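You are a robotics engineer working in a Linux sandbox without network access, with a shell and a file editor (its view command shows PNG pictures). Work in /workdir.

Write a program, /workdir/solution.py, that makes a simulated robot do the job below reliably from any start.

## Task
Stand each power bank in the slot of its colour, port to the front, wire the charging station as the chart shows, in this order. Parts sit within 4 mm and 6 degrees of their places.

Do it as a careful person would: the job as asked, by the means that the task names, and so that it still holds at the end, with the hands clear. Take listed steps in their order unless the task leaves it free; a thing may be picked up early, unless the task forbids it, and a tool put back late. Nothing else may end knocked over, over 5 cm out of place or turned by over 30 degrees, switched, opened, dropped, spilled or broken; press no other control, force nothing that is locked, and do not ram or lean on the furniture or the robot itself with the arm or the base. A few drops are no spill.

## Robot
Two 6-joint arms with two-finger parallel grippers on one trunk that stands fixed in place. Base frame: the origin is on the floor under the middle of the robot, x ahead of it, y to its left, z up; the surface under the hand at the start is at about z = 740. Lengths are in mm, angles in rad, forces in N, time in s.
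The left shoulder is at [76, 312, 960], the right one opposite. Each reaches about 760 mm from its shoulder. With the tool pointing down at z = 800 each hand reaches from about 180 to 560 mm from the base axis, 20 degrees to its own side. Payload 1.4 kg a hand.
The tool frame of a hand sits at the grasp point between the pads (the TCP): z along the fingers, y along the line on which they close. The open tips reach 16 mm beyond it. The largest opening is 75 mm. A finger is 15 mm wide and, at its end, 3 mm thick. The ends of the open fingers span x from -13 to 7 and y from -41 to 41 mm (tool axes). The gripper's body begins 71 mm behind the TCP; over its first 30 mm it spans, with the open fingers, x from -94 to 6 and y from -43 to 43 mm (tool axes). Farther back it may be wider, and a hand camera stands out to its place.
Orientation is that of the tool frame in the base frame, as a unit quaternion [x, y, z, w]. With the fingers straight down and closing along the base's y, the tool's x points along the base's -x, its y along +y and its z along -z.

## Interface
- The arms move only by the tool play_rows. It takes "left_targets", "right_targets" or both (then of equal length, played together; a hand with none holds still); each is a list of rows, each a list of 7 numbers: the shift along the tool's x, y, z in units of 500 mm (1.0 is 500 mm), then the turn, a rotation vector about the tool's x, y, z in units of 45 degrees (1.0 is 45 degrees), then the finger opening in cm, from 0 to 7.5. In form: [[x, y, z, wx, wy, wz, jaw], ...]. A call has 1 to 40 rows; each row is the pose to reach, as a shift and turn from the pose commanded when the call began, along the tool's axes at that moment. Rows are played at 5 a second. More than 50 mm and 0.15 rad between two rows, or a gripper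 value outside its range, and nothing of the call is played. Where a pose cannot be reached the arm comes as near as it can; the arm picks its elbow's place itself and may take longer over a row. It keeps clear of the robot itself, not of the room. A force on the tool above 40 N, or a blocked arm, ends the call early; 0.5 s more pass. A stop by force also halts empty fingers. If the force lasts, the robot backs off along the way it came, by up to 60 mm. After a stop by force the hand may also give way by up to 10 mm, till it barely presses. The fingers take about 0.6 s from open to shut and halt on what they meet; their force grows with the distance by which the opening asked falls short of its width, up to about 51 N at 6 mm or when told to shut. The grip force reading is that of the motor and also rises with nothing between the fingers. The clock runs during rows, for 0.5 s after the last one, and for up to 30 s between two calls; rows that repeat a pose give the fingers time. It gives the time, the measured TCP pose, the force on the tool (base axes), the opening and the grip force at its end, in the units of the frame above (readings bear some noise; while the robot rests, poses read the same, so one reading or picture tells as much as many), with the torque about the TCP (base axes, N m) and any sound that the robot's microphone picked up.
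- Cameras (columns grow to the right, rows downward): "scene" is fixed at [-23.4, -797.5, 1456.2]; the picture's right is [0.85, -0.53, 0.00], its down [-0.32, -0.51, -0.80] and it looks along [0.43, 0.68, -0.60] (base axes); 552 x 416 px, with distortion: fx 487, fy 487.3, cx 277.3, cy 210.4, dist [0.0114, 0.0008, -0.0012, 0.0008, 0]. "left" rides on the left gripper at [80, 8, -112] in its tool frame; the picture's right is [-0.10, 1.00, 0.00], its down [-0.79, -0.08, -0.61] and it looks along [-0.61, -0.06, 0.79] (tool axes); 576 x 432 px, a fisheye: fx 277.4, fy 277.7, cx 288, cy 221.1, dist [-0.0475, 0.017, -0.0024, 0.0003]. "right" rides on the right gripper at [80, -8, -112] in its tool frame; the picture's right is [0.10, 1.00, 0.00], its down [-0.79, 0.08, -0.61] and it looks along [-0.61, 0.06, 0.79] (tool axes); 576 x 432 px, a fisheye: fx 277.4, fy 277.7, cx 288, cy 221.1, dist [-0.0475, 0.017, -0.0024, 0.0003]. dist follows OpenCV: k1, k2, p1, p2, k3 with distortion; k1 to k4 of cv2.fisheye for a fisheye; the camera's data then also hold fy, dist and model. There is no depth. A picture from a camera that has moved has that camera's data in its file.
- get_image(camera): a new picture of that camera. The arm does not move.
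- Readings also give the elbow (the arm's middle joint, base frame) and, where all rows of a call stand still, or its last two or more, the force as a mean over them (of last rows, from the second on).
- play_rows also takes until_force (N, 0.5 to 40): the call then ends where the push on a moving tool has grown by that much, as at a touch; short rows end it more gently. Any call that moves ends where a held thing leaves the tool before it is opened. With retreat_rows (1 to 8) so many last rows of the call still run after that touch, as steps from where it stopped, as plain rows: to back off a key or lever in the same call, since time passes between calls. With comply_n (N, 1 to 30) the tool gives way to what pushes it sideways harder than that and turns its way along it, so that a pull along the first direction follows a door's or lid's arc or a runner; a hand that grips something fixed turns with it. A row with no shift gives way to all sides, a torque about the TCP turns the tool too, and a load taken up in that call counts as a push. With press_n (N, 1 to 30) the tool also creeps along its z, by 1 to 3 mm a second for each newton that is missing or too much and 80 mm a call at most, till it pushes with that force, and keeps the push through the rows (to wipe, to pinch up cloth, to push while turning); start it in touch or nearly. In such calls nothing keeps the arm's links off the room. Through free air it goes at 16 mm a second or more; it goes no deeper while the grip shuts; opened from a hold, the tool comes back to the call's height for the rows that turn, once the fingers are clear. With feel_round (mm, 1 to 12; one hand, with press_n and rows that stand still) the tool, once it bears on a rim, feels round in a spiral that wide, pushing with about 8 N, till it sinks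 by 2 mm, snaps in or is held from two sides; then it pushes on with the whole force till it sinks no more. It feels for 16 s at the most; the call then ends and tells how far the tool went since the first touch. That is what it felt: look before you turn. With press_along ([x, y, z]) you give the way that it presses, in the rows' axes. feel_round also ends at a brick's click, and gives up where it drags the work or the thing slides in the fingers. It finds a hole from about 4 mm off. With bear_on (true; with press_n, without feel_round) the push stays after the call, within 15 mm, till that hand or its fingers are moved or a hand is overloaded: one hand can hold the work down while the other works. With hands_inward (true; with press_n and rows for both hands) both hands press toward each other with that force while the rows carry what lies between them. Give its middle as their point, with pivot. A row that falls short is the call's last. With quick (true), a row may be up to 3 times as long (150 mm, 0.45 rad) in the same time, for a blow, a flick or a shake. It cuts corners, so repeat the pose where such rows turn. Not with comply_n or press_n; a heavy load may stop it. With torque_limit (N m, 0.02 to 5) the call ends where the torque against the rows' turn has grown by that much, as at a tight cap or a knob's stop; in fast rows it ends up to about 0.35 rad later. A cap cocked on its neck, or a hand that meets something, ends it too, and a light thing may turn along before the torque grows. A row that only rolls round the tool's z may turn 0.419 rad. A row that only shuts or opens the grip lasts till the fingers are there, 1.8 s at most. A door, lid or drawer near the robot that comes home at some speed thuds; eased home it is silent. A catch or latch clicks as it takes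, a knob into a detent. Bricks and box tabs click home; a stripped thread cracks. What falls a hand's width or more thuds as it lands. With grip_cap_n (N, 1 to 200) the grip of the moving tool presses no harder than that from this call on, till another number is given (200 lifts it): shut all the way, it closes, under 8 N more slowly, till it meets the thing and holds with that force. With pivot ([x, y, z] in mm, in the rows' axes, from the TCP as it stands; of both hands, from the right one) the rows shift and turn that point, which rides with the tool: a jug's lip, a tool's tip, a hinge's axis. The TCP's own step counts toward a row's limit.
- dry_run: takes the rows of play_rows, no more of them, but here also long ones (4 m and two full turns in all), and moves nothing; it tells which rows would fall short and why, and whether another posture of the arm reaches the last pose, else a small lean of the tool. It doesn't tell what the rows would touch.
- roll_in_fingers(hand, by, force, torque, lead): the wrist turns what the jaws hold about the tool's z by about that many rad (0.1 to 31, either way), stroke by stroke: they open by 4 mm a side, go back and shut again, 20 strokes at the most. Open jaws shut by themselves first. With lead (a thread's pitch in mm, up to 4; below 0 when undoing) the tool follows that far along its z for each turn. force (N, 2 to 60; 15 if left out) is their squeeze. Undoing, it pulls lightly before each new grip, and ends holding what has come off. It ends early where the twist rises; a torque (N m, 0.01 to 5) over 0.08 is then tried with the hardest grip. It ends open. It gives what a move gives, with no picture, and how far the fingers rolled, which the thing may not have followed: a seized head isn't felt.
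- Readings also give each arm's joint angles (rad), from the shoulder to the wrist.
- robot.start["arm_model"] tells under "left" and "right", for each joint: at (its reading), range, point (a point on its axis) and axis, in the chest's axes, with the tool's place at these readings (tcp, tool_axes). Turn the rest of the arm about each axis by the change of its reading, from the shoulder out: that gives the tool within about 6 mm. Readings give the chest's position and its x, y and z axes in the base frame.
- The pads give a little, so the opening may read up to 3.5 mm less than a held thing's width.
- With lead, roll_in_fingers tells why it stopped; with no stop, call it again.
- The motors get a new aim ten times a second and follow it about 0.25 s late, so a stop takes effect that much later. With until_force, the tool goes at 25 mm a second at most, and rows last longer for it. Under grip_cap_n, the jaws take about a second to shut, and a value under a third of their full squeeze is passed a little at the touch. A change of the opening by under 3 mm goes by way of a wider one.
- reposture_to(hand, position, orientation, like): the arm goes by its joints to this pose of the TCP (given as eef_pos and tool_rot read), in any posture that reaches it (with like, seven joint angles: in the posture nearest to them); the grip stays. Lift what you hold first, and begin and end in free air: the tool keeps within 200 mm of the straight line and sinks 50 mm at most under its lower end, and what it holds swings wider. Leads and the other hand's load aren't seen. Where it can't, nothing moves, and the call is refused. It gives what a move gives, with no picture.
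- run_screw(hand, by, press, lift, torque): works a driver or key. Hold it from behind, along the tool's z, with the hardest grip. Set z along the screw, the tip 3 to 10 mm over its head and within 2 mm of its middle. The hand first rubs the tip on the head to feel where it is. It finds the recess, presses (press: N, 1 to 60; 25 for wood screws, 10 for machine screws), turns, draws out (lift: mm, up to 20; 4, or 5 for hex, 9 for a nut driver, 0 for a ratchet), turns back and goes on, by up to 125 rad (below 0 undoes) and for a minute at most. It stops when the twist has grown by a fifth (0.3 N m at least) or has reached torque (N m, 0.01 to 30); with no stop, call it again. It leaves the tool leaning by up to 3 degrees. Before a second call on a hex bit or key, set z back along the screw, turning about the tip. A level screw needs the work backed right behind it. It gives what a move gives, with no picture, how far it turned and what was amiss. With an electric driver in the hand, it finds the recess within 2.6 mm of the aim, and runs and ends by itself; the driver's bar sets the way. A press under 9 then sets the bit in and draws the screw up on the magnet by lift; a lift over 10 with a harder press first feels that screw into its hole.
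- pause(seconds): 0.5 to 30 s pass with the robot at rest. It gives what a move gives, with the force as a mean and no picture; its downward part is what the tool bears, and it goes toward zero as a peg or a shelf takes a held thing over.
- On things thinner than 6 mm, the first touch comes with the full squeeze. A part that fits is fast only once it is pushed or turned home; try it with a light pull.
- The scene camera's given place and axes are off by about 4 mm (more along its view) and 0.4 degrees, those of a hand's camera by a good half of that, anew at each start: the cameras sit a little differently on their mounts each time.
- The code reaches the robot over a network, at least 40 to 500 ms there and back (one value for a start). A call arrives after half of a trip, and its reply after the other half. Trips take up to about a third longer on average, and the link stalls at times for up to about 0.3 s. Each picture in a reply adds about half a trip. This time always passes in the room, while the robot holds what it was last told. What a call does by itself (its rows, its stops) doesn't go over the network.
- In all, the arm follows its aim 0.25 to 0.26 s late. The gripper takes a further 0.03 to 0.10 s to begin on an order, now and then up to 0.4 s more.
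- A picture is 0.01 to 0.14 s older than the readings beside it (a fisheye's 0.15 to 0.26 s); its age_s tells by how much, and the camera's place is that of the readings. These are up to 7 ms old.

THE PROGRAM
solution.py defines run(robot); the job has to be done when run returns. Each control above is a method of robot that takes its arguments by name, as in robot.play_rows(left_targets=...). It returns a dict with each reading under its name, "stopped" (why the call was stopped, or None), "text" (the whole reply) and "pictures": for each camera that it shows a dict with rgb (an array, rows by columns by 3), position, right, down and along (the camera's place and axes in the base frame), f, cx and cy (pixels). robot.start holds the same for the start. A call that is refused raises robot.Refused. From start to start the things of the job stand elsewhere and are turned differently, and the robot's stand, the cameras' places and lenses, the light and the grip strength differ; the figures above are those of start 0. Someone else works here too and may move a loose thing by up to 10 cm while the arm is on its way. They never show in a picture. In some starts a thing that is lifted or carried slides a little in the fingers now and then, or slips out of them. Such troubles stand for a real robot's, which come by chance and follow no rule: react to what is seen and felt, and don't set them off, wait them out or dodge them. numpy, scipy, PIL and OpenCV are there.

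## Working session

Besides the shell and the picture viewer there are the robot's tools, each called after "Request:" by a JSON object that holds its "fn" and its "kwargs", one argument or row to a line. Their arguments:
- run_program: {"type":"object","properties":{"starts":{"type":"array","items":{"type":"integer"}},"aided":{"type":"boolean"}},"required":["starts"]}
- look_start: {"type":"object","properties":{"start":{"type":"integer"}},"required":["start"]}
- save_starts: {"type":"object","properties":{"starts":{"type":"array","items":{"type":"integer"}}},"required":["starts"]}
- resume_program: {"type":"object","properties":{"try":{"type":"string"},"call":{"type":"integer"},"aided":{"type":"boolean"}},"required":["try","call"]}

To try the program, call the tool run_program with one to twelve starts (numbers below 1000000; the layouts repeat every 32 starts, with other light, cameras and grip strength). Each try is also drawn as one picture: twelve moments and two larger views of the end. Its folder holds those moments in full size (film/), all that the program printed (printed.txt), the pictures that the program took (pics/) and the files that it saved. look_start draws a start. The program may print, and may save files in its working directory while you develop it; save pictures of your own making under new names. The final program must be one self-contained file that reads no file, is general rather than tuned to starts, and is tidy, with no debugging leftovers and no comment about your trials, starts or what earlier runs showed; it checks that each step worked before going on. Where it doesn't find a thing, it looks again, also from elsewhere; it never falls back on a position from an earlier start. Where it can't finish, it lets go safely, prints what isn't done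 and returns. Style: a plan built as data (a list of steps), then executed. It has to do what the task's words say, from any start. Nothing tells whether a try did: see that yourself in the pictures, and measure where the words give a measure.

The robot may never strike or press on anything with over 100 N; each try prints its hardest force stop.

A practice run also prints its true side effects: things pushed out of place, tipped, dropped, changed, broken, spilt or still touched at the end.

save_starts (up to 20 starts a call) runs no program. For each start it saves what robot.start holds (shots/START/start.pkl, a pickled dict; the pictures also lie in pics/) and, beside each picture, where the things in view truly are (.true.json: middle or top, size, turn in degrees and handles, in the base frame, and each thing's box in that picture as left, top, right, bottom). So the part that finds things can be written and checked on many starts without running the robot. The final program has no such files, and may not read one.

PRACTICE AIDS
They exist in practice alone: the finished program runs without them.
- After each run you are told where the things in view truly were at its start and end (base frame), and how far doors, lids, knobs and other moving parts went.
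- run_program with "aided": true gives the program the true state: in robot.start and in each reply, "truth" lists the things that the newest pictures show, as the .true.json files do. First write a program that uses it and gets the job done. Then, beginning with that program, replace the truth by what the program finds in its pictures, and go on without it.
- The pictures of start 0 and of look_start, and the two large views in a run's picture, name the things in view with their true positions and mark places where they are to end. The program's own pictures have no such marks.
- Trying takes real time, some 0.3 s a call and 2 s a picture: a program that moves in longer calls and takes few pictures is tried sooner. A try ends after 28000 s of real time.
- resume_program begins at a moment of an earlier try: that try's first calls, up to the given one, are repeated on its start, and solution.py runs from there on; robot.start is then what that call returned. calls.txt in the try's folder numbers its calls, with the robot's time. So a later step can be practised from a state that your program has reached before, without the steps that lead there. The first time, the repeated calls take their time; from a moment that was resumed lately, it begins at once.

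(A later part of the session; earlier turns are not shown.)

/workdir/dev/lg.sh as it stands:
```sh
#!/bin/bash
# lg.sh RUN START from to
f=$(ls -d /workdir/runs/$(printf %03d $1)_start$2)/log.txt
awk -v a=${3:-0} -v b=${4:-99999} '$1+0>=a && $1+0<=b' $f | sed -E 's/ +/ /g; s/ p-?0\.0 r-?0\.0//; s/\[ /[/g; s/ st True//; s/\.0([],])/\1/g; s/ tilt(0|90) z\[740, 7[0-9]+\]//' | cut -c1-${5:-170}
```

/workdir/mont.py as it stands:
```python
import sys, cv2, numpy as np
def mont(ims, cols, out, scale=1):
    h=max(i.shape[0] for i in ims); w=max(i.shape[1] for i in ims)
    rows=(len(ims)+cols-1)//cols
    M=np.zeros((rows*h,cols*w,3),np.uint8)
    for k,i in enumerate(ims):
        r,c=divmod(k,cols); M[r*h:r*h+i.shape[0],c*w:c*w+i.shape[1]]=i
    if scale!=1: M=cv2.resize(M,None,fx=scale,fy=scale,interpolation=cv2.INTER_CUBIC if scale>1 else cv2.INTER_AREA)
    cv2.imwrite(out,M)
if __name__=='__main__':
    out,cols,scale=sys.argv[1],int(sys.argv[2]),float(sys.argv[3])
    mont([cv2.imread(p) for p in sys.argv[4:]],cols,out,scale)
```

```bash
cd /workdir && cat src/50_arm.py
```

```text
# ---------------------------------------------------------------- the arms

SHOULDERS = {"left": np.array([60.0, 300, 960]), "right": np.array([60.0, -300, 960])}
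UPPER_ARM, FOREARM, WRIST, HAND = 264.0, np.array([245.0, 0, 60]), 74.0, np.array([44, 0, 166.3])
FOREARM_LENGTH, FOREARM_BEND = np.linalg.norm(FOREARM), np.arctan2(FOREARM[2], FOREARM[0])
LOWEST = np.array([-100, -70, 24, -83, -83, -113]) * DEG
HIGHEST = np.array([100, 100, 165, 83, 83, 113]) * DEG
STIFFNESS = np.array([80, 80, 80, 10, 10, 10]) * 1000.0             # N mm a radian
FRICTION = np.array([0.45, 0.47, 0.65, 1.15, 1.1, 0.75]) * DEG      # how far a joint trails its aim
LOAD_FRICTION = np.array([0, 0.135, 0.11, 0.5, 0, 0]) * DEG / 1000  # and how much more for a N mm of load
WIND_UP = np.array([1.0, 1.5, 1.5, 2.0, 2.0, 2.0]) * DEG            # travel that surely breaks it loose
FLEX = np.array([0.3, 0.07, 0.04, 0.04, 0.12, 0.08])                # a link trails its motor by this part
SAG = np.array([0, 0.06, 0.17, 0, 0, 0]) * DEG / 1000               # a link sags this much for a N mm
LEVERS = np.array([450, 450, 380, 260, 180, 50])                    # from each joint to the fingertips


def chain(hand, q):
    """For six joint angles: a point on each axis, the axes, and the tool's pose."""
    turn = rz(q[0])
    shoulder = SHOULDERS[hand] + 20 * turn[:, 0]
    elbow = shoulder + turn @ ry(q[1]) @ (UPPER_ARM * UP)
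    wrist = elbow + turn @ ry(q[1] + q[2] - np.pi / 2) @ FOREARM
    pitched = turn @ ry(q[1] + q[2] + q[3] - np.pi)
    swung = pitched @ rx(q[4])
    swivel = wrist - WRIST * pitched[:, 2]
    axes = swung @ rz(q[5]) @ FINGERS_DOWN
    return (np.array([SHOULDERS[hand], shoulder, elbow, wrist, swivel, swivel]),
            np.array([UP, turn[:, 1], turn[:, 1], turn[:, 1], pitched[:, 0], swung[:, 2]]),
            pose(swivel + axes @ HAND, axes))


def bend(out, up):
    """Shoulder and elbow angles that put the wrist so far out and up, or None."""
    cosine = (out ** 2 + up ** 2 - UPPER_ARM ** 2 - FOREARM_LENGTH ** 2) / (2 * UPPER_ARM * FOREARM_LENGTH)
    if abs(cosine) > 1:
        return None
    elbow = np.arccos(cosine)
    inner = np.arctan2(FOREARM_LENGTH * np.sin(elbow), UPPER_ARM + FOREARM_LENGTH * cosine)
    return np.arctan2(out, up) - inner, elbow + FOREARM_BEND


def joints_of(hand, T):
    """The six joint angles for a pose of the tool, or None."""
    swivel = T[:3, 3] - T[:3, :3] @ HAND - SHOULDERS[hand]
    turn = np.arctan2(swivel[1], swivel[0])
    M = rz(-turn) @ T[:3, :3] @ FINGERS_DOWN
    pitch = np.arctan2(M[0, 2], M[2, 2])
    angles = bend(np.hypot(*swivel[:2]) - 20 + WRIST * np.sin(pitch), swivel[2] + WRIST * np.cos(pitch))
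    if angles is None:
        return None
    return np.array([turn, *angles, pitch + np.pi - sum(angles),
                     np.arcsin(np.clip(-M[1, 2], -1, 1)), np.arctan2(M[1, 0], M[1, 1])])


def twists(hand, q):
    """How the tool moves for a small turn of each joint: one step in the base frame to a column."""
    points, axes, _ = chain(hand, q)
    return np.c_[np.cross(points, axes), axes].T


def loads(hand, q):
    """The torques that the arm's weight puts on its joints."""
    points, axes, tool = chain(hand, q)
    weights = np.array([14, 10, 4.4, 9.8])
    middles = np.r_[(points[1:4] + points[2:5]) / 2, [apply(tool, [-40, 0, -110])]]
    torques = np.zeros(6)
    for j in (1, 2, 3):
        torques[j] = weights[j - 1:] @ (middles[j - 1:] - points[j]) @ [axes[j, 1], -axes[j, 0], 0]
    return torques


class Trouble(Exception):
    """A step went wrong; it may be tried again."""


class Link:
    """The robot, with its latest readings and the sounds that it has heard."""

    def __init__(self, robot):
        self.robot, self.reply, self.sounds, self.arms = robot, robot.start, set(), []

    def call(self, control, **arguments):
        try:
            reply = getattr(self.robot, control)(**arguments)
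        except self.robot.Refused as refusal:
            raise Trouble(f"{control} was refused: {refusal}") from refusal
        self.sounds |= set(re.findall("[a-z]+", str(reply.get("heard"))))
        if control != "get_image":
            self.reply = reply
        return reply

    def heard(self, sound):
        """Tells if this sound has come since it was last asked for."""
        came = sound in self.sounds
        self.sounds.discard(sound)
        return came


class Bearings:
    """A Kalman filter for where the station stands and how far each arm's readings are off.

    Its state: the station's x, y, z and heading; then, for each arm, six joint offsets and a step
    from the reckoned tool frame to the real one.
    """
    FIRST = {"left": 4, "right": 16}

    def __init__(self):
        arm = np.r_[np.full(6, 2.0 * DEG), np.full(3, 1.0), np.full(3, 0.6 * DEG)]
        self.state = np.r_[np.zeros(2), TABLE, np.zeros(25)]
        self.covariance = np.diag(np.r_[30, 30, 1.0, 5 * DEG, arm, arm] ** 2)

    @property
    def station(self):
        return pose(self.state[:3], rz(self.state[3]))

    def joint_offsets(self, hand):
        return self.state[self.FIRST[hand]:][:6]

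    def hand_offset(self, hand):
        return nudge(self.state[self.FIRST[hand]:][6:12])

    def loosen(self, hand, travel):
        """The offsets change a little as the joints travel."""
        joints = self.FIRST[hand] + np.arange(6)
        self.covariance[joints, joints] += (0.04 * DEG) ** 2 + (0.15 * DEG) ** 2 * min(travel, 1.5)

    def slope(self, arm):
        """How the station, as this arm's camera sees it, moves with the state."""
        H, first = np.zeros((6, len(self.state))), self.FIRST[arm.hand]
        back = adjoint(inv(self.station))
        H[:3, :3], H[5, 3] = self.station[:3, :3].T, 1
        H[:, first:first + 6] = -back @ twists(arm.hand, arm.bent(arm.joints))
        H[:, first + 6:first + 12] = -back @ adjoint(arm.tool)
        return H

    def doubt(self, arm):
        H = self.slope(arm)
        return H @ self.covariance @ H.T

    def correct(self, arm, fit):
        """Takes in a fit of the station to a picture of this arm's camera."""
        noise = np.linalg.inv(0.5 * fit.information + np.linalg.inv(spread(40, 10))) + spread(0.1, 0.03)
        before = self.state.copy()
        for _ in range(3):
            H = self.slope(arm)
            miss = offset(inv(arm.camera) @ self.station, fit.pose) + H @ (self.state - before)
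            gain = self.covariance @ H.T @ np.linalg.inv(H @ self.covariance @ H.T + noise)
            self.state = before + gain @ miss
        self.covariance = self.covariance - gain @ H @ self.covariance
        self.covariance = (self.covariance + self.covariance.T) / 2


class Arm:
    """Drives one arm by its joints, with their friction and their offsets made up for."""

    def __init__(self, link, hand, bearings):
        self.link, self.hand, self.bearings = link, hand, bearings
        link.arms.append(self)
        self.aim = self.motors
        self.jaw = min(self.opening, WIDE_OPEN)
        self.learnt = np.zeros((2, 6))                  # more of a lead for each joint, going down and up
        self.mount = None                               # the camera in the tool's frame
        self.held = None                                # the thing in the fingers
        self.hold = None                                # and its pose in the tool's frame

    # ---- what the readings tell

    def reading(self, name):
        return self.link.reply[f"{self.hand}_{name}"]

    @property
    def read_pose(self):
        axes = Rotation.from_quat(self.reading("tool_rot")).as_matrix()
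        return pose(self.reading("eef_pos"), axes)

    @property
    def opening(self):
        return self.reading("opening")

    @property
    def motors(self):
        """The joint readings, refined by that of the tool's place, which has more digits."""
        read, side = self.reading("joint angles"), 1 if self.hand == "right" else -1
        q = np.array([side * read[0], read[1], read[3], read[4], side * (np.pi / 2 - read[5]), -side * read[6]])
        points, axes, tool = chain(self.hand, q)
        J = np.cross(axes, tool[:3, 3] - points).T
        miss = self.reading("eef_pos") - tool[:3, 3]
        return q + J.T @ np.linalg.solve(J @ J.T + 100.0 ** 2 * np.eye(3), miss)

    @property
    def joints(self):
        motors = self.motors
        return motors - FLEX * (self.aim - motors)

    def bent(self, q):
        return q + self.bearings.joint_offsets(self.hand) + SAG * loads(self.hand, q)

    def tool_at(self, q):
        return chain(self.hand, self.bent(q))[2] @ self.bearings.hand_offset(self.hand)

    @property
    def tool(self):
        return self.tool_at(self.joints)

    @property
    def camera(self):
        return self.tool @ self.mount

    def joints_for(self, T, spare=0.0):
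        """The joint angles that bring the real tool to T, or None if it is out of reach."""
        q = joints_of(self.hand, T @ inv(self.bearings.hand_offset(self.hand)))
        if q is None:
            return None
        q = q - self.bearings.joint_offsets(self.hand)
        if (q < LOWEST + spare).any() or (q > HIGHEST - spare).any():
            return None
        return q - SAG * loads(self.hand, q)

    # ---- motion

    def take_aim(self, q):
        """Sets the commanded pose afresh, to that of these joint angles."""
        T, side = chain(self.hand, q)[2], 1 if self.hand == "right" else -1
        like = [side * q[0], q[1], 0, q[2], q[3], np.pi / 2 - side * q[4], -side * q[5]]
        try:
            self.link.call("reposture_to", hand=self.hand, position=T[:3, 3].tolist(),
                           orientation=Rotation.from_matrix(T[:3, :3]).as_quat().tolist(),
                           like=[float(a) for a in like])
            self.aim = np.array(q)
        except Trouble:
            self.aim = self.motors

    def play(self, aims, rest=0, jaw=None):
        """Commands these joint angles, one set to a row, and then rests for so many rows."""
        self.jaw = self.jaw if jaw is None else min(jaw, WIDE_OPEN)
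        steps, before = [], self.aim
        for aim in aims:
            step = offset(chain(self.hand, before)[2], chain(self.hand, aim)[2])
            count = int(max(np.linalg.norm(step[:3]) / 42, np.linalg.norm(step[3:]) / 0.13)) + 1
            steps.extend(np.linspace(before, aim, count + 1)[1:])
            before = aim
        steps += [before] * rest
        start = self.joints
        for first in range(0, len(steps), 40):
            origin, batch = chain(self.hand, self.aim)[2], steps[first:first + 40]
            rows = [(offset(origin, chain(self.hand, q)[2]) / np.repeat([500, np.pi / 4], 3)).tolist()
                    + [float(self.jaw) / 10] for q in batch]
            reply = self.link.call("play_rows", **{self.hand + "_targets": rows})
            self.aim = batch[-1]
            if reply["stopped"] or "short by" in reply["text"]:
                for arm in self.link.arms:              # a stop resets the commanded poses of both
                    arm.take_aim(arm.motors)
                raise Trouble(reply["stopped"] or f"the {self.hand} arm fell short")
        self.bearings.loosen(self.hand, np.abs(self.joints - start).max())

    def lead(self, q, steps):
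        """How far the aims must lead the joints at these angles, for them to move the way of `steps`."""
        friction = FRICTION + LOAD_FRICTION * np.abs(loads(self.hand, q))
        return np.where(steps > 0, self.learnt[1] + friction, self.learnt[0] - friction)

    def aims_along(self, path):
        """Aims that take the joints through these angles: each joint is led by as much as it trails."""
        before, lead, aims = self.joints, self.aim - self.joints, []
        for q in path:
            lead = np.where(np.abs(q - before) * LEVERS > 0.1, self.lead(q, q - before), lead)
            aims.append(q + lead)
            before = q
        return aims

    def follow(self, path, rest=2, jaw=None, free=True):
        """Takes the joints through these angles. In free air it learns how far they trail."""
        steps = np.diff([self.joints, *path], axis=0)[-5:]
        self.play(self.aims_along(path), rest, jaw)
        surprise = self.aim - self.joints - self.lead(self.joints, steps[-1])
        steady = (steps * steps[-1] > 0).all(0) & (np.abs(steps.sum(0)) > WIND_UP) & (np.abs(surprise) < 0.8 * DEG)
        if free and rest:
            self.learnt[(steps[-1] > 0).astype(int), range(6)] += 0.25 * surprise * steady

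    def reach(self, T):
        q = self.joints_for(T)
        if q is None:
            raise Trouble(f"out of the {self.hand} arm's reach")
        return q

    def line_to(self, goal, step):
        """The joint angles along a straight line to this pose, as far as it is within reach."""
        start = self.tool
        whole = offset(start, goal)
        count = int(max(np.linalg.norm(whole[:3]), 250 * np.linalg.norm(whole[3:])) / step) + 1
        path = [self.joints_for(start @ nudge(whole * (i + 1) / count)) for i in range(count)]
        return [q for q in path if q is not None] or [self.joints]

    def slide(self, goal, step=10.0, **options):
        self.follow(self.line_to(goal, step), **options)

    def stroke(self, goal, way, run_up, beyond):
        """Backs off, then passes through `goal` along `way` in one stroke, with all joints sliding."""
        there = self.reach(goal)
        travel = there - self.reach(shifted(goal, -run_up * way))
        extra = np.sign(travel) * np.maximum(WIND_UP - np.abs(travel), 0)
        start, back = there - travel - extra, []
        left = run_up - (goal[:3, 3] - self.tool[:3, 3]) @ way
        if left > 8:
            back = self.line_to(shifted(self.tool, -0.6 * left * way), 0.4 * left)
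        lead = self.lead(there, travel)
        parts = np.linspace(0, 1 + beyond / run_up, int((run_up + beyond) / 4) + 2)[1:]
        self.play(self.aims_along(back + [start, start]) +
                  [there + lead - (1 - part) * travel - max(0, 1 - part / 0.6) * extra for part in parts], 2)

    def pressing(self, force, point):
        """The aim that makes a blocked point of the hand press with this force."""
        points, axes, _ = chain(self.hand, self.bent(self.joints))
        return self.joints + np.cross(axes, point - points) @ force / STIFFNESS

    def shove(self, force, point):
        """A short push with this force, after which the arm goes slack."""
        push = self.pressing(force, point)
        with contextlib.suppress(Trouble):              # a hard push may count as a blocked arm
            self.play([push, push, self.joints], 2)

    def rub(self, goal, force):
        """Slides to a pose while the fingertips press down with this force."""
        extra = self.pressing(-force * UP, apply(self.tool, FINGERTIP)) - self.joints
        self.play([aim + extra for aim in self.aims_along(self.line_to(goal, 7))], 1)

    def grip(self, jaw, rest=0):
        self.play([self.aim], rest, jaw)
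```

```bash
cd /workdir && bash dev/lg.sh 20 51 122 160 190; python3 dev/pv.py 20_51 4 0.66 - 120-150
```

```text
 122 272 see_again True [-151.9 -378.6 10.2] h127.1 fit 0.97/46 st False | true small [361, -416, 744] h128
 122 272 close_on right green small plug [319. -425.9 749.1] yaw-55 lean-33 roll-0 open 27 cost 0.0
 123 275 stroke miss [-1.8 2.4 0.3] F [-2.4, 3.9, 11.4]
 124 276 shut 11.8
 125 278 holding 11.8 hold [0.7 0. 0.8] h-180.0 p-32.9 r-0.0
 125 278 rest green small plug [-170. 206. 4.5] h-45.0 [323.8 159.6 743.6] yaw133 lean-33 roll-0
 125 278 lose green large plug [-153. -38.]
 127 289 release green small plug [-177.3 201.5 5.8] h-44.8 p1.1 r-2.0
 133 304 look [-177. 201.] left
 133 304 found green large plug [-131.5 18.7 4.3] h-87.6 299 turn 88 | true large [378, -21, 744] h91
 133 304 found green small plug [-197.6 185.2 4.3] h-73.0 221 turn 73 | true small [311, 146, 747] h-73
 135 311 see_again True [-197.7 185.2 7.9] h-72.3 fit 0.86/41 | true small [311, 146, 747] h-73
 135 311 close_on left green small plug [294.9 141.2 746.8] yaw-75 lean-33 roll-0 open 27 cost 0.0
 136 315 stroke miss [-0.6 1.3 -2.5] F [-0.3, 3.8, 9.8]
 137 316 shut 14.3
 139 320 TROUBLE in close_on : the fingers didn't shut on the green small plug
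 139 320 recover
 139 320 === connect green small plug green bank
 141 324 look [-198. 185.] left
 141 324 found green large plug [-131.3 18.5 4.3] h-87.4 334 turn 87 | true large [378, -21, 744] h91
 141 324 found green small plug [-196.4 184.3 4.3] h-75.3 233 turn 75 | true small [312, 146, 747] h-74
 143 329 see_again True [-196.6 183.7 7.5] h-73.3 fit 0.84/41 | true small [312, 146, 747] h-74
 143 329 close_on left green small plug [296. 139.6 746.5] yaw-76 lean-33 roll-0 open 27 cost 0.0
 144 333 stroke miss [-1.3 -0.5 -1.6] F [-0.1, 2.5, 7.2]
 145 334 shut 14.3
 147 337 TROUBLE in close_on : the fingers didn't shut on the green small plug
 147 337 recover
 147 337 === connect green small plug green bank
 149 342 look [-197. 184.] left
 149 342 found green large plug [-131.5 18.8 4.3] h-87.3 333 turn 87 | true large [378, -21, 744] h91
 149 342 found green small plug [-196.5 184.1 4.3] h-75.3 233 turn 75 | true small [312, 145, 747] h-74
 151 347 see_again True [-196.8 184.1 7.4] h-72.8 fit 0.83/40 | true small [312, 145, 747] h-74
 151 347 close_on left green small plug [295.8 140.1 746.4] yaw-75 lean-33 roll-0 open 27 cost 0.0
 152 351 stroke miss [-0.6 -1.1 -1.4] F [-0.8, 1.6, 7.9]
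 153 352 shut 14.3
 155 355 TROUBLE in close_on : the fingers didn't shut on the green small plug
 155 355 recover
 155 355 === connect green small plug green bank
 157 360 look [-197. 184.] left
 157 360 found green small plug [-195.6 184.2 4.2] h-75.5 233 turn 76 | true small [313, 146, 747] h-74
 157 360 found green large plug [-131.4 18.5 4.2] h-89.2 333 turn 89 | true large [378, -21, 744] h91
 159 365 see_again True [-195.9 184. 7.1] h-73.5 fit 0.84/40 | true small [313, 146, 747] h-74
 159 365 close_on left green small plug [296.8 140. 746.2] yaw-76 lean-33 roll-0 open 27 cost 0.0
 160 369 stroke miss [-0.5 0.3 -1.4] F [-0.5, 3.5, 10.3]
```

View /workdir/v/a.png

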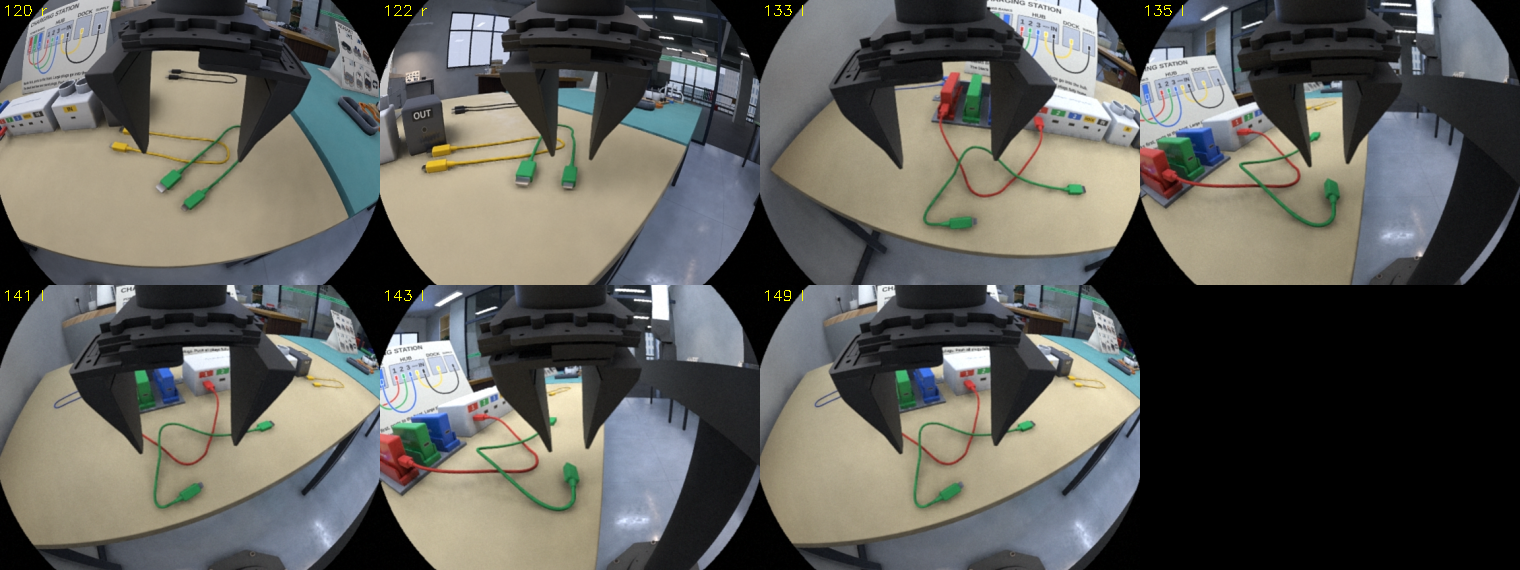

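```bash
cd /workdir && bash dev/lg.sh 20 60 121 150 170; python3 dev/pv.py 20_60 4 0.66 - 121-147; cp v/a.png v/b.png; bash dev/lg.sh 20 55 | grep -n -E "===|TROUBLE|STOPPED|rest |rake|rub|lay" | cut -c1-150 | tail -42
```

```text
 122 269 see_again True [-93.9 -356. 5. ] h88.1 fit 0.93/42 st False | true small [365, -346, 744] h88
 122 269 close_on right green small plug [370.5 -342.3 744.2] yaw-91 lean-33 roll-0 open 27 cost 0.0
 123 273 stroke miss [-1.3 1.4 2. ] F [-0.2, 2.1, 8.3]
 124 274 shut 11.8
 125 276 holding 11.8 hold [-0.1 0. -0.6] h180.0 p-33.1 r0.0
 125 276 rest green small plug [-126. 140. 4.5] h-60.0 [332.9 154.1 745.4] yaw121 lean-33 roll-0
 125 276 lose green large plug [-95. -103.]
 128 292 release green small plug [-127.6 141.8 12.4] h-59.8 p1.2 r-0.2
 134 306 look [-128. 142.] left
 134 306 found green large plug [-14.4 101.2 4.1] h18.3 301 turn -18 | true large [445, 111, 744] h18
 134 306 found green small plug [-131.2 143.2 4.1] h-126.8 231 turn 127 | true small [327, 153, 750] h-115 tilt99 z[739, 760]
 136 314 see_again True [-134.9 140.7 9.4] h-128.3 fit 0.82/41 | true small [327, 153, 750] h-115 tilt99 z[739, 760]
 136 314 close_on left green small plug [324.4 155.7 748.1] yaw-128 lean-28 roll-0 open 27 cost 0.2
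 137 318 stroke miss [-0.6 -1.1 -3. ] F [0.6, 0.5, 2.5]
 138 319 shut 8.1
 140 323 TROUBLE in close_on : the fingers didn't shut on the green small plug
 140 323 recover
 140 323 === connect green small plug green bank
 142 329 look [-135. 141.] left
 142 329 found green large plug [-14.1 101.3 4.1] h18.3 309 turn -18 | true large [445, 111, 744] h18
 142 329 found green small plug [-129. 142.6 4.1] h-133.5 232 turn 133 | true small [330, 154, 748] h-133
 144 336 see_again True [-130.3 143. 8.1] h-133.5 fit 0.82/39 | true small [330, 154, 748] h-133
 144 336 close_on left green small plug [328.9 158.1 747.2] yaw-118 lean-33 roll0 open 31 cost 1.5
 145 340 stroke miss [-0.4 -1.9 -2.1] F [0.8, 1.6, 4.1]
 146 341 shut 13.7
 148 345 TROUBLE in close_on : the fingers didn't shut on the green small plug
 148 345 recover
 148 345 === connect green small plug green bank
 150 350 look [-130. 143.] left
 150 350 found green large plug [-14.2 101.4 4.1] h18.2 306 turn -18 | true large [445, 111, 744] h18
 150 350 found green small plug [-124. 148.4 4.1] h-142.2 231 turn 142 | true small [335, 159, 748] h-142
15: 15 33 === stand blue bank
29: 34 73 === stand red bank
43: 55 115 === stand green bank
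53: 64 134 rest green bank [-82. 184. 28.3] h45.0 [437.6 84.9 773.9] yaw-136 lean-15 roll0
67: 87 183 === connect red large plug hub 1
83: 103 215 === connect red small plug red bank
100: 121 255 === connect green small plug green bank
116: 138 294 === connect green large plug hub 2
130: 155 333 === connect blue large plug hub 3
140: 163 352 lay 1
148: 175 387 === connect blue small plug blue bank
156: 184 413 TROUBLE in close_on : the fingers don't get round the blue small plug
158: 184 413 === connect blue small plug blue bank
166: 194 446 TROUBLE in close_on : the fingers don't get round the blue small plug
168: 194 446 === connect blue small plug blue bank
182: 212 492 === connect yellow large plug hub DOCK
196: 228 536 STOPPED stopped in row 10 (right hand): the arm was blocked; the commanded pose is now the measured one
203: 236 552 === connect yellow small plug dock
214: 250 584 STOPPED stopped in row 10 (right hand): the arm was blocked; the commanded pose is now the measured one
218: 255 590 === connect black round plug hub IN
222: 257 595 rake black round plug right [11.2 -1.2 -11.3] yaw-6 lean-45 roll0 hook 90 step [-123. -68. 0.]
226: 261 607 rub miss [7.7 7.4 3.2] F [6.7, -1.6, 0.1]
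231: 266 615 rake black round plug right [11.1 -2.3 -11.3] yaw-12 lean-45 roll0 hook 90 step [-139. -16. 0.]
235: 270 627 rub miss [7.5 2. 3.7] F [6.2, -1.1, -0.6]
243: 279 650 TROUBLE in close_on : the fingers don't get round the black round plug
245: 279 650 === connect black round plug hub IN
253: 287 670 TROUBLE in close_on : the fingers don't get round the black round plug
255: 287 670 === connect black round plug hub IN
263: 295 690 TROUBLE in close_on : the fingers don't get round the black round plug
265: 295 690 === connect black round plug hub IN
273: 303 710 TROUBLE in close_on : the fingers don't get round the black round plug
275: 303 710 === connect black round plug hub IN
283: 311 729 TROUBLE in close_on : the fingers don't get round the black round plug
285: 311 729 === connect black round plug hub IN
293: 319 749 TROUBLE in close_on : the fingers don't get round the black round plug
```

View /workdir/v/b.png

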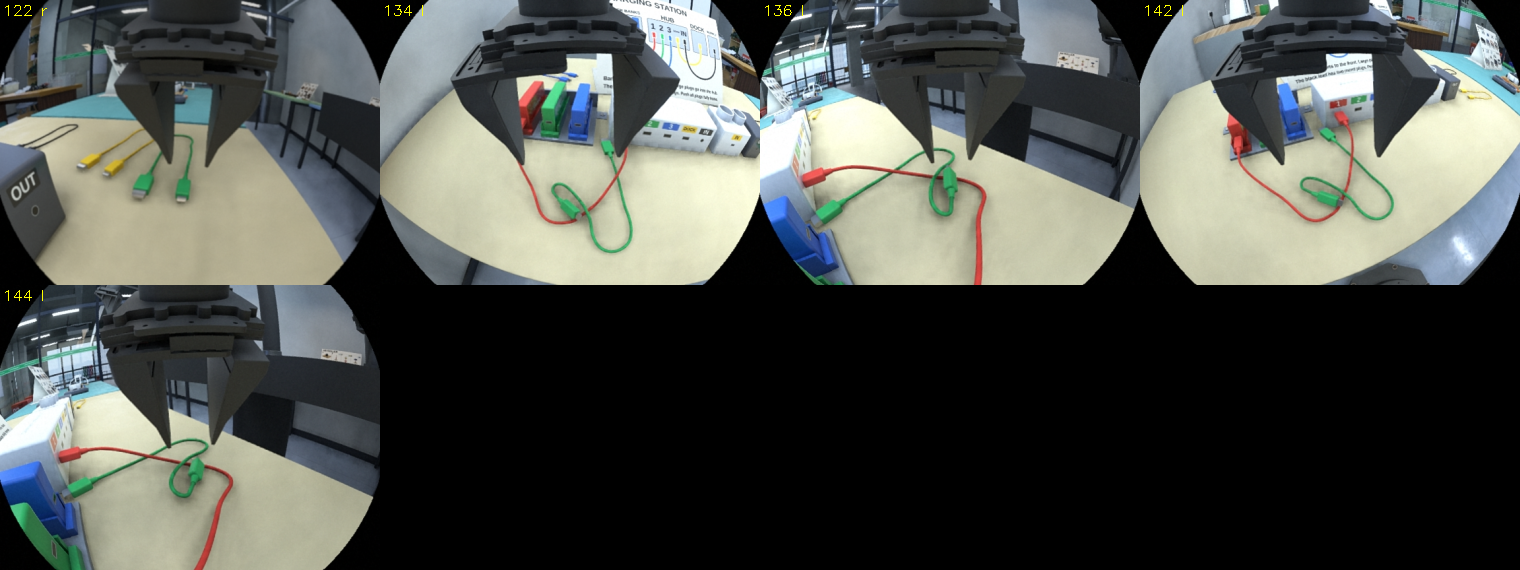

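```bash
cd /workdir && bash dev/lg.sh 20 55 175 210 170;  bash dev/lg.sh 20 55 255 290 170; python3 dev/pv.py 20_55 4 0.66 - 176-200 256-283
```

```text
 175 387 === connect blue small plug blue bank
 177 391 look [-130. 246.] left
 177 391 found blue small plug [-166.7 224.2 5.3] h88.8 272 turn -89 | true small [343, 132, 744] h89
 180 401 see_again True [-168.1 227.4 5.6] h88.3 fit 0.98/47 | true small [343, 132, 744] h89
 180 401 close_on right blue small plug [352.6 127.6 743.5] yaw87 lean-33 roll0 open 27 cost 0.0
 181 404 stroke miss [-0.5 -2.7 4. ] F [-4.4, -8.5, 6.9]
 182 408 stroke miss [0.9 -3.6 6. ] F [-5.4, -9.7, 7.6]
 183 411 stroke miss [0.7 -4. 8.3] F [-4.9, -10, 8.6]
 184 413 TROUBLE in close_on : the fingers don't get round the blue small plug
 184 413 recover
 184 413 === connect blue small plug blue bank
 187 423 look [-168. 227.] left
 187 423 found blue small plug [-166.8 223.8 5.4] h89.3 239 turn -89 | true small [343, 132, 744] h89
 190 433 see_again True [-168.1 227. 5.6] h88.5 fit 0.97/46 | true small [343, 132, 744] h89
 190 433 close_on right blue small plug [352.6 127.2 743.5] yaw87 lean-33 roll0 open 27 cost 0.0
 191 437 stroke miss [0.7 -2.4 3.8] F [-5.6, -8.6, 5.8]
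 192 440 stroke miss [0.2 -4.3 6.1] F [-5.5, -9.8, 7.8]
 193 444 stroke miss [0.3 -3.8 7.8] F [-5.1, -10.5, 8.5]
 194 446 TROUBLE in close_on : the fingers don't get round the blue small plug
 194 446 recover
 194 446 === connect blue small plug blue bank
 197 456 look [-168. 227.] left
 197 456 found blue small plug [-166.9 223.8 5.4] h89.1 239 turn -89 | true small [343, 132, 744] h89
 200 466 see_again True [-168. 226.2 5.5] h88.8 fit 0.97/46 | true small [343, 132, 744] h89
 200 466 close_on right blue small plug [352.6 126.4 743.4] yaw88 lean-33 roll0 open 27 cost 0.0
 201 470 stroke miss [0.3 -2.9 3.5] F [-4.6, -9.5, 6.5]
 202 471 shut 11.7
 203 473 holding 11.7 hold [-0.4 0. -2.5] h-0.0 p33.0 r-0.0
 205 479 see_held True fit 1.00/16 change [2.8 0. 0.7 -0. -0.3 0. ] open 11.7
 208 485 stroke miss [1.8 -1.3 -1.2] F [-6.8, -6.1, 1]
 208 485 TOUCH small blue bank [1.8 -1.3 -1.3] -0.5
 209 488 HEARD snap
 209 488 AFTER True [6.84 -0.49 1.66]
 209 488 release blue small plug [-11.5 152.3 35.6] h-0.4 p-0.9 r0.3
 255 590 === connect black round plug hub IN
 257 595 look [250. -270.] right st False
 257 595 found black round plug [241.9 -271.5 6.8] h74.6 284 turn -75 | no truth
 257 595 found black round plug [203.7 -265.9 6.8] h80.0 251 turn -80 | no truth
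 257 595 rake black round plug right [11.2 -1.2 -11.3] yaw-6 lean-45 roll0 hook 90 step [-123. -68. 0.]
 259 598 see_again True [209. -265.5 3.9] h78.3 fit 0.96/48 st False | no truth
 259 598 lose black round plug [136. -308.]
 260 602 stroke miss [-0.6 -1.6 1.6] F [-10.8, 1.3, 2.5]
 261 607 rub miss [7.7 7.4 3.2] F [6.7, -1.6, 0.1]
 264 612 look [242. -272.] right st False
 264 612 found black round plug [204.6 -328.3 6.8] h57.8 211 turn -58 | no truth
 266 615 look [242. -272.] right st False
 266 615 found black round plug [202.2 -327.2 6.8] h57.7 293 turn -58 | no truth
 266 615 rake black round plug right [11.1 -2.3 -11.3] yaw-12 lean-45 roll0 hook 90 step [-139. -16. 0.]
 268 619 see_again True [206. -328.4 4.1] h56.2 fit 0.92/43 st False | no truth
 268 619 lose black round plug [123. -340.]
 269 622 stroke miss [0.1 -1.5 2.6] F [-10.5, 2.5, 1.7]
 270 627 rub miss [7.5 2. 3.7] F [6.2, -1.1, -0.6]
 273 633 look [242. -272.] right st False
 273 633 found black round plug [175.5 -354.8 6.8] h50.5 199 turn -50 | no truth
 275 636 see_again True [179.1 -355. 1.9] h50.6 fit 0.98/44 st False | no truth
 275 636 close_on right black round plug [687.4 -461.6 741.3] yaw19 lean-44 roll-6 open 36 cost 5.1
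 276 640 stroke miss [3.6 -3.2 4.5] F [-10.6, 1.7, 3.6]
 277 644 stroke miss [3.4 -3.6 6.4] F [-13, 3.7, 4.1]
 278 648 stroke miss [4.7 -5.5 8.5] F [-12.7, 2.7, 5]
 279 650 TROUBLE in close_on : the fingers don't get round the black round plug
 279 650 recover
 279 650 === connect black round plug hub IN
 281 653 look [242. -272.] right st False
 281 653 found black round plug [175.9 -355.1 6.8] h50.9 200 turn -51 | no truth
 283 656 see_again True [179.4 -355.1 2. ] h50.7 fit 0.98/44 st False | no truth
 283 656 close_on right black round plug [687.8 -461.8 741.4] yaw19 lean-44 roll-6 open 36 cost 5.1
 284 660 stroke miss [2.6 -3.3 4.1] F [-12, 3.2, 3.2]
 285 664 stroke miss [2.9 -3.7 6.4] F [-12.1, 2.1, 4]
 286 668 stroke miss [4. -4.5 8.4] F [-11.9, 2, 4.2]
 287 670 TROUBLE in close_on : the fingers don't get round the black round plug
 287 670 recover
 287 670 === connect black round plug hub IN
 289 673 look [242. -272.] right st False
 289 673 found black round plug [175.8 -355.1 6.8] h50.8 198 turn -51 | no truth
```

View /workdir/v/a.png

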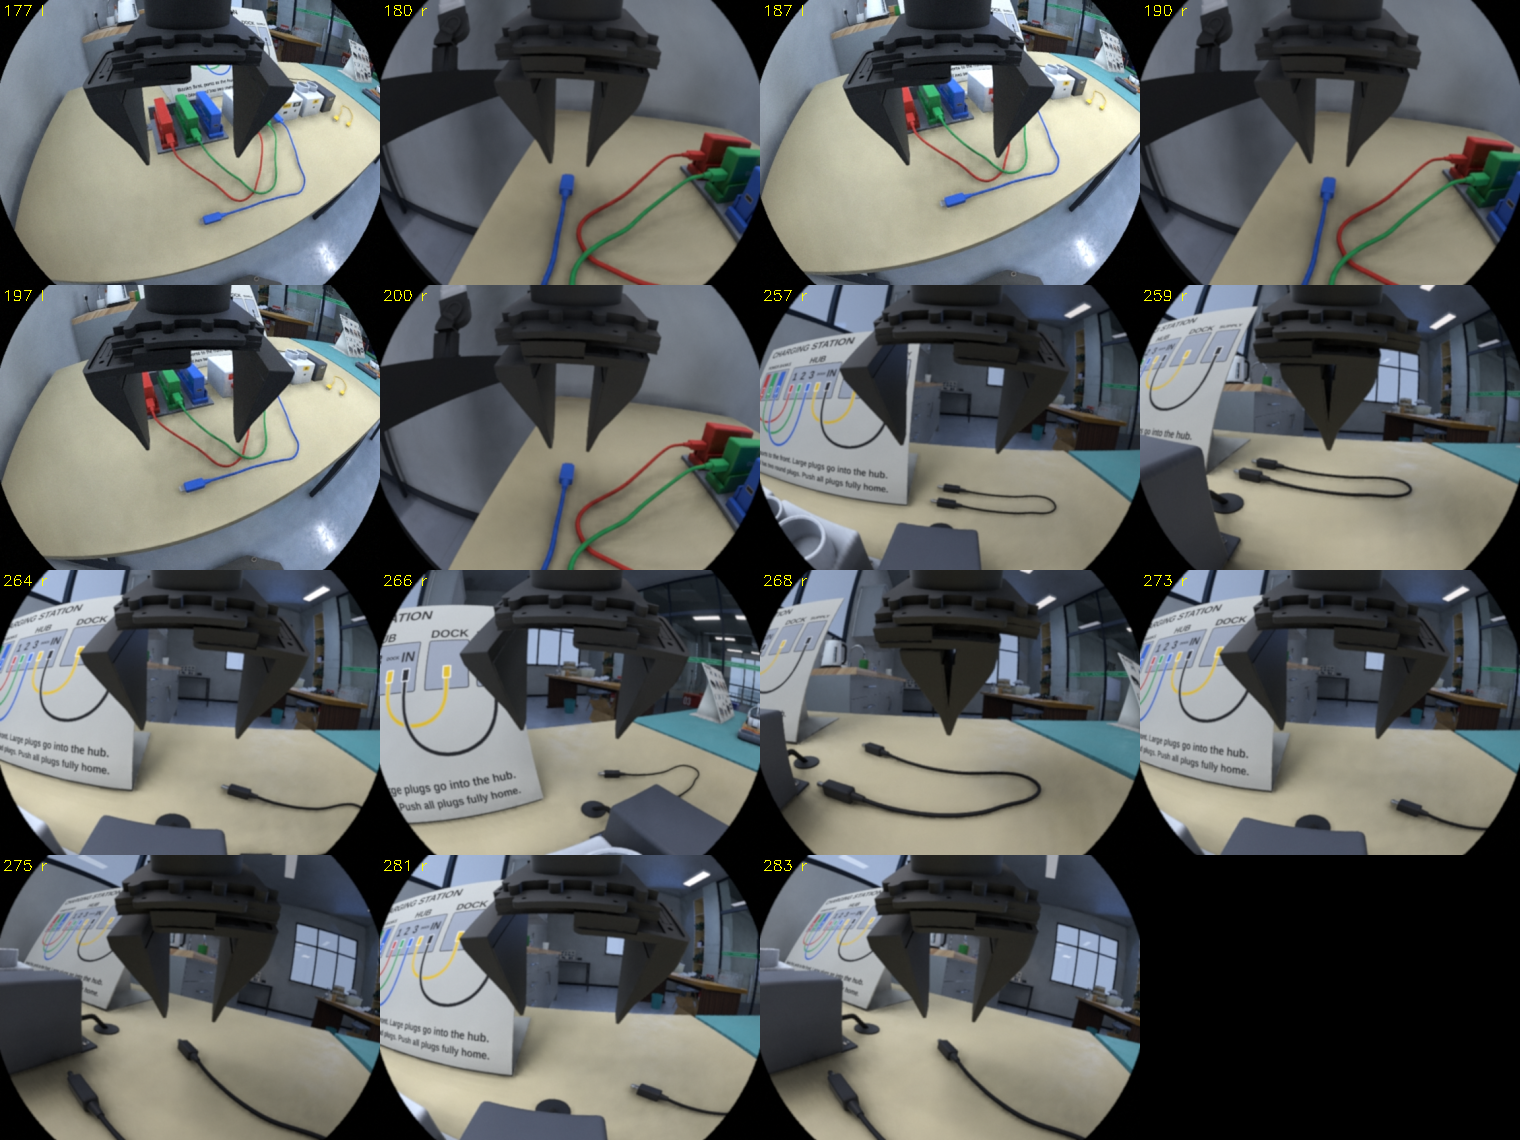

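```bash
cd /workdir && for d in runs/0*/; do if [ -f $d/log.txt ] && grep -q "left the tool" $d/log.txt; then echo $d; grep -B3 -A9 "STOPPED.*left the tool" $d/log.txt | grep -E "holding|STOPPED|found|lose" | sed -E 's/ +/ /g' | cut -c1-150; fi; done; sed -n 1,75p src/40_things.py
```

```text
runs/018_start13/
 60 125 holding 21.7 hold [-0.9 0. -6. ] h0.0 p14.8 r-0.0
 61 128 STOPPED stopped in row 8 (left hand): the held thing left the tool; the commanded pose is now the measured one
 64 130 lose red bank [ 32. 338.]
 67 134 found red bank [ 22.1 402.5 27.7] h14.8 p0.0 r0.0 261 turn -15 | true power [531.0, 462.0, 768.0] h15 tilt0 z[740.0, 796.0]
runs/019_start36/
 111 246 holding 55.7 hold [2.2 0. 4.6] h-0.0 p43.1 r90.0
 112 248 STOPPED stopped in row 9 (left hand): the held thing left the tool; the commanded pose is now the measured one
 115 251 lose red bank [-97. 234.]
 118 256 found red bank [-89.9 235.4 9.3] h-11.8 p0.0 r-90.0 274 turn 12 | true power [419.0, 195.0, 751.0] h-82 tilt90 z[740.0, 762.0]
 120 260 found red bank [-88.1 236. 9.3] h-11.7 p0.0 r-90.0 233 turn 12 | true power [419.0, 195.0, 751.0] h-82 tilt90 z[740.0, 762.0]
runs/020_start37/
 76 172 holding 21.6 hold [-3. 0. -8.2] h0.0 p14.9 r0.0
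 77 175 STOPPED stopped in row 10 (left hand): the held thing left the tool; the commanded pose is now the measured one
 80 178 lose green bank [-34. 184.]
 83 183 found green bank [-53.3 176.5 10.9] h25.6 p0.0 r90.0 260 turn -26 | true power [403.0, 138.0, 759.0] h119 tilt90 z[740.0, 778.0]
# ---------------------------------------------------------------- the things of the job

PORT_HEIGHT = 32.0
HUB_PORTS = {"hub 1": ("red", 76), "hub 2": ("green", 38), "hub 3": ("blue", 0),
             "hub DOCK": ("yellow", -38), "hub IN": ("dark", -76)}
OTHER_PORTS = {"dock": -165, "supply": -262}
SLOTS = {"red": 248, "green": 200, "blue": 152}
SLOT_FLOOR = 6.2
BANK = np.array([100.0, 22.0, 56.0])
BANK_PORT = np.array([-50.0, 0.0, 0.0])
IN_SLOT = np.array([50.7, 0.0, SLOT_FLOOR + 28])        # the middle of a bank that is pushed back
ON_EDGE, ON_END = [rx(0), rx(np.pi)], [ry(np.pi / 2), ry(-np.pi / 2)]      # the ways that a bank can rest
FLAT = [rx(np.pi / 2), rx(-np.pi / 2)]
PLUGS = {"large": ((26, 16, 9), (8, 12, 4.5)),          # housing and tip: length, width, height
         "small": ((26, 13, 9), (6, 8.3, 2.6)),
         "round": ((26, 11, 11), (9, 5.5, 5.5))}
LEAD_SPAN = 245.0               # how far a plug trails behind the other when that is drawn along


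@functools.cache
def station_shape(*banks):
    """The station, with banks (ink, y) in their slots.

    The origin is on the table under the hub's middle port; x points into the hub.
    """
    shape = Shape(6).box((0, 85), (-100, 100), (0, 65), "pale", 5, 0.3)
    for ink, y in HUB_PORTS.values():
        mouth = (6.8, 6.8) if ink == "dark" else (14, 6.2)
        shape.mark((0, y, 51.5), 30, 13.3, ink, pitch=3)
        shape.mark((0, y, PORT_HEIGHT), *mouth, "dark", ink == "dark", pitch=2)
    y = OTHER_PORTS["dock"]
    shape.box((0, 85), (y - 45, y + 45), (0, 65), "pale", 5, 0.3)
    shape.mark((0, y, 51.5), 30, 13.2, "yellow", pitch=3)
    shape.mark((0, y, PORT_HEIGHT), 10.3, 4.2, "dark", pitch=2)
    shape.box((25, 62), (y - 38, y + 38), (65, 82), "pale", weight=0)
    y = OTHER_PORTS["supply"]
    shape.box((0, 105), (y - 30, y + 30), (0, 65), "dark", 5, 0.5, 5)
    shape.box((105, 168), (y - 16, y + 18), (0, 12), "dark", weight=0)
    shape.box((-11.2, 106), (125.5, 274.5), (0, SLOT_FLOOR), "dark", 0, 0.3)
    shape.box((101.3, 106), (125.5, 274.5), (0, 34), "dark", weight=0)
    for ink, y in SLOTS.items():
        for side in (-1, 1):
            shape.box((-0.8, 101.3), (y + side * 12.6, y + side * 15.9), (SLOT_FLOOR, 28.8), ink, 0, 0.4)
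        shape.box((-7, -0.8), (y - 15.9, y + 15.9), (SLOT_FLOOR, 15), ink, 0, 0.7, 3)
    fixed = len(shape.boxes)
    for ink, y in banks:
        shape.box(*np.outer(BANK, [-0.5, 0.5]) + np.c_[IN_SLOT + (0, y, 0)], ink, 3, 0.3)
    shape.samples = shape.samples[(shape.samples[:, 15] < fixed) | (shape.samples[:, 2] > 38)]
    return shape


def bank_shape(ink):
    """The origin is the bank's middle; the port looks along -x."""
    return Shape(4).box(*np.outer(BANK, [-0.5, 0.5]), ink, 3)


def slotted_bank_shape(ink):
    """The part of a bank that shows above the walls of a slot."""
    shape = bank_shape(ink)
    shape.samples = shape.samples[shape.samples[:, 2] > 10]
    return shape


@functools.cache
def plug_shape(kind, ink):
    """The origin is the housing's middle; the tip points along x."""
    housing, tip = PLUGS[kind]
    half = housing[0] / 2
    shape = Shape(1.6).box(*np.outer(housing, [-0.5, 0.5]), ink, 2)
    shape.box((half - 1.5, half + tip[0]), *np.outer(tip[1:], [-0.5, 0.5]), "pale",
              2.6 if kind == "round" else 0.4, 0.3)
    shape.box((-half - 10, -half + 3), (-3, 3), (-3, 3), ink, 2.7, 0.4)
    return shape.box((-half - 25, -half - 8), (-2, 2), (-2, 2), ink, weight=0)
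```

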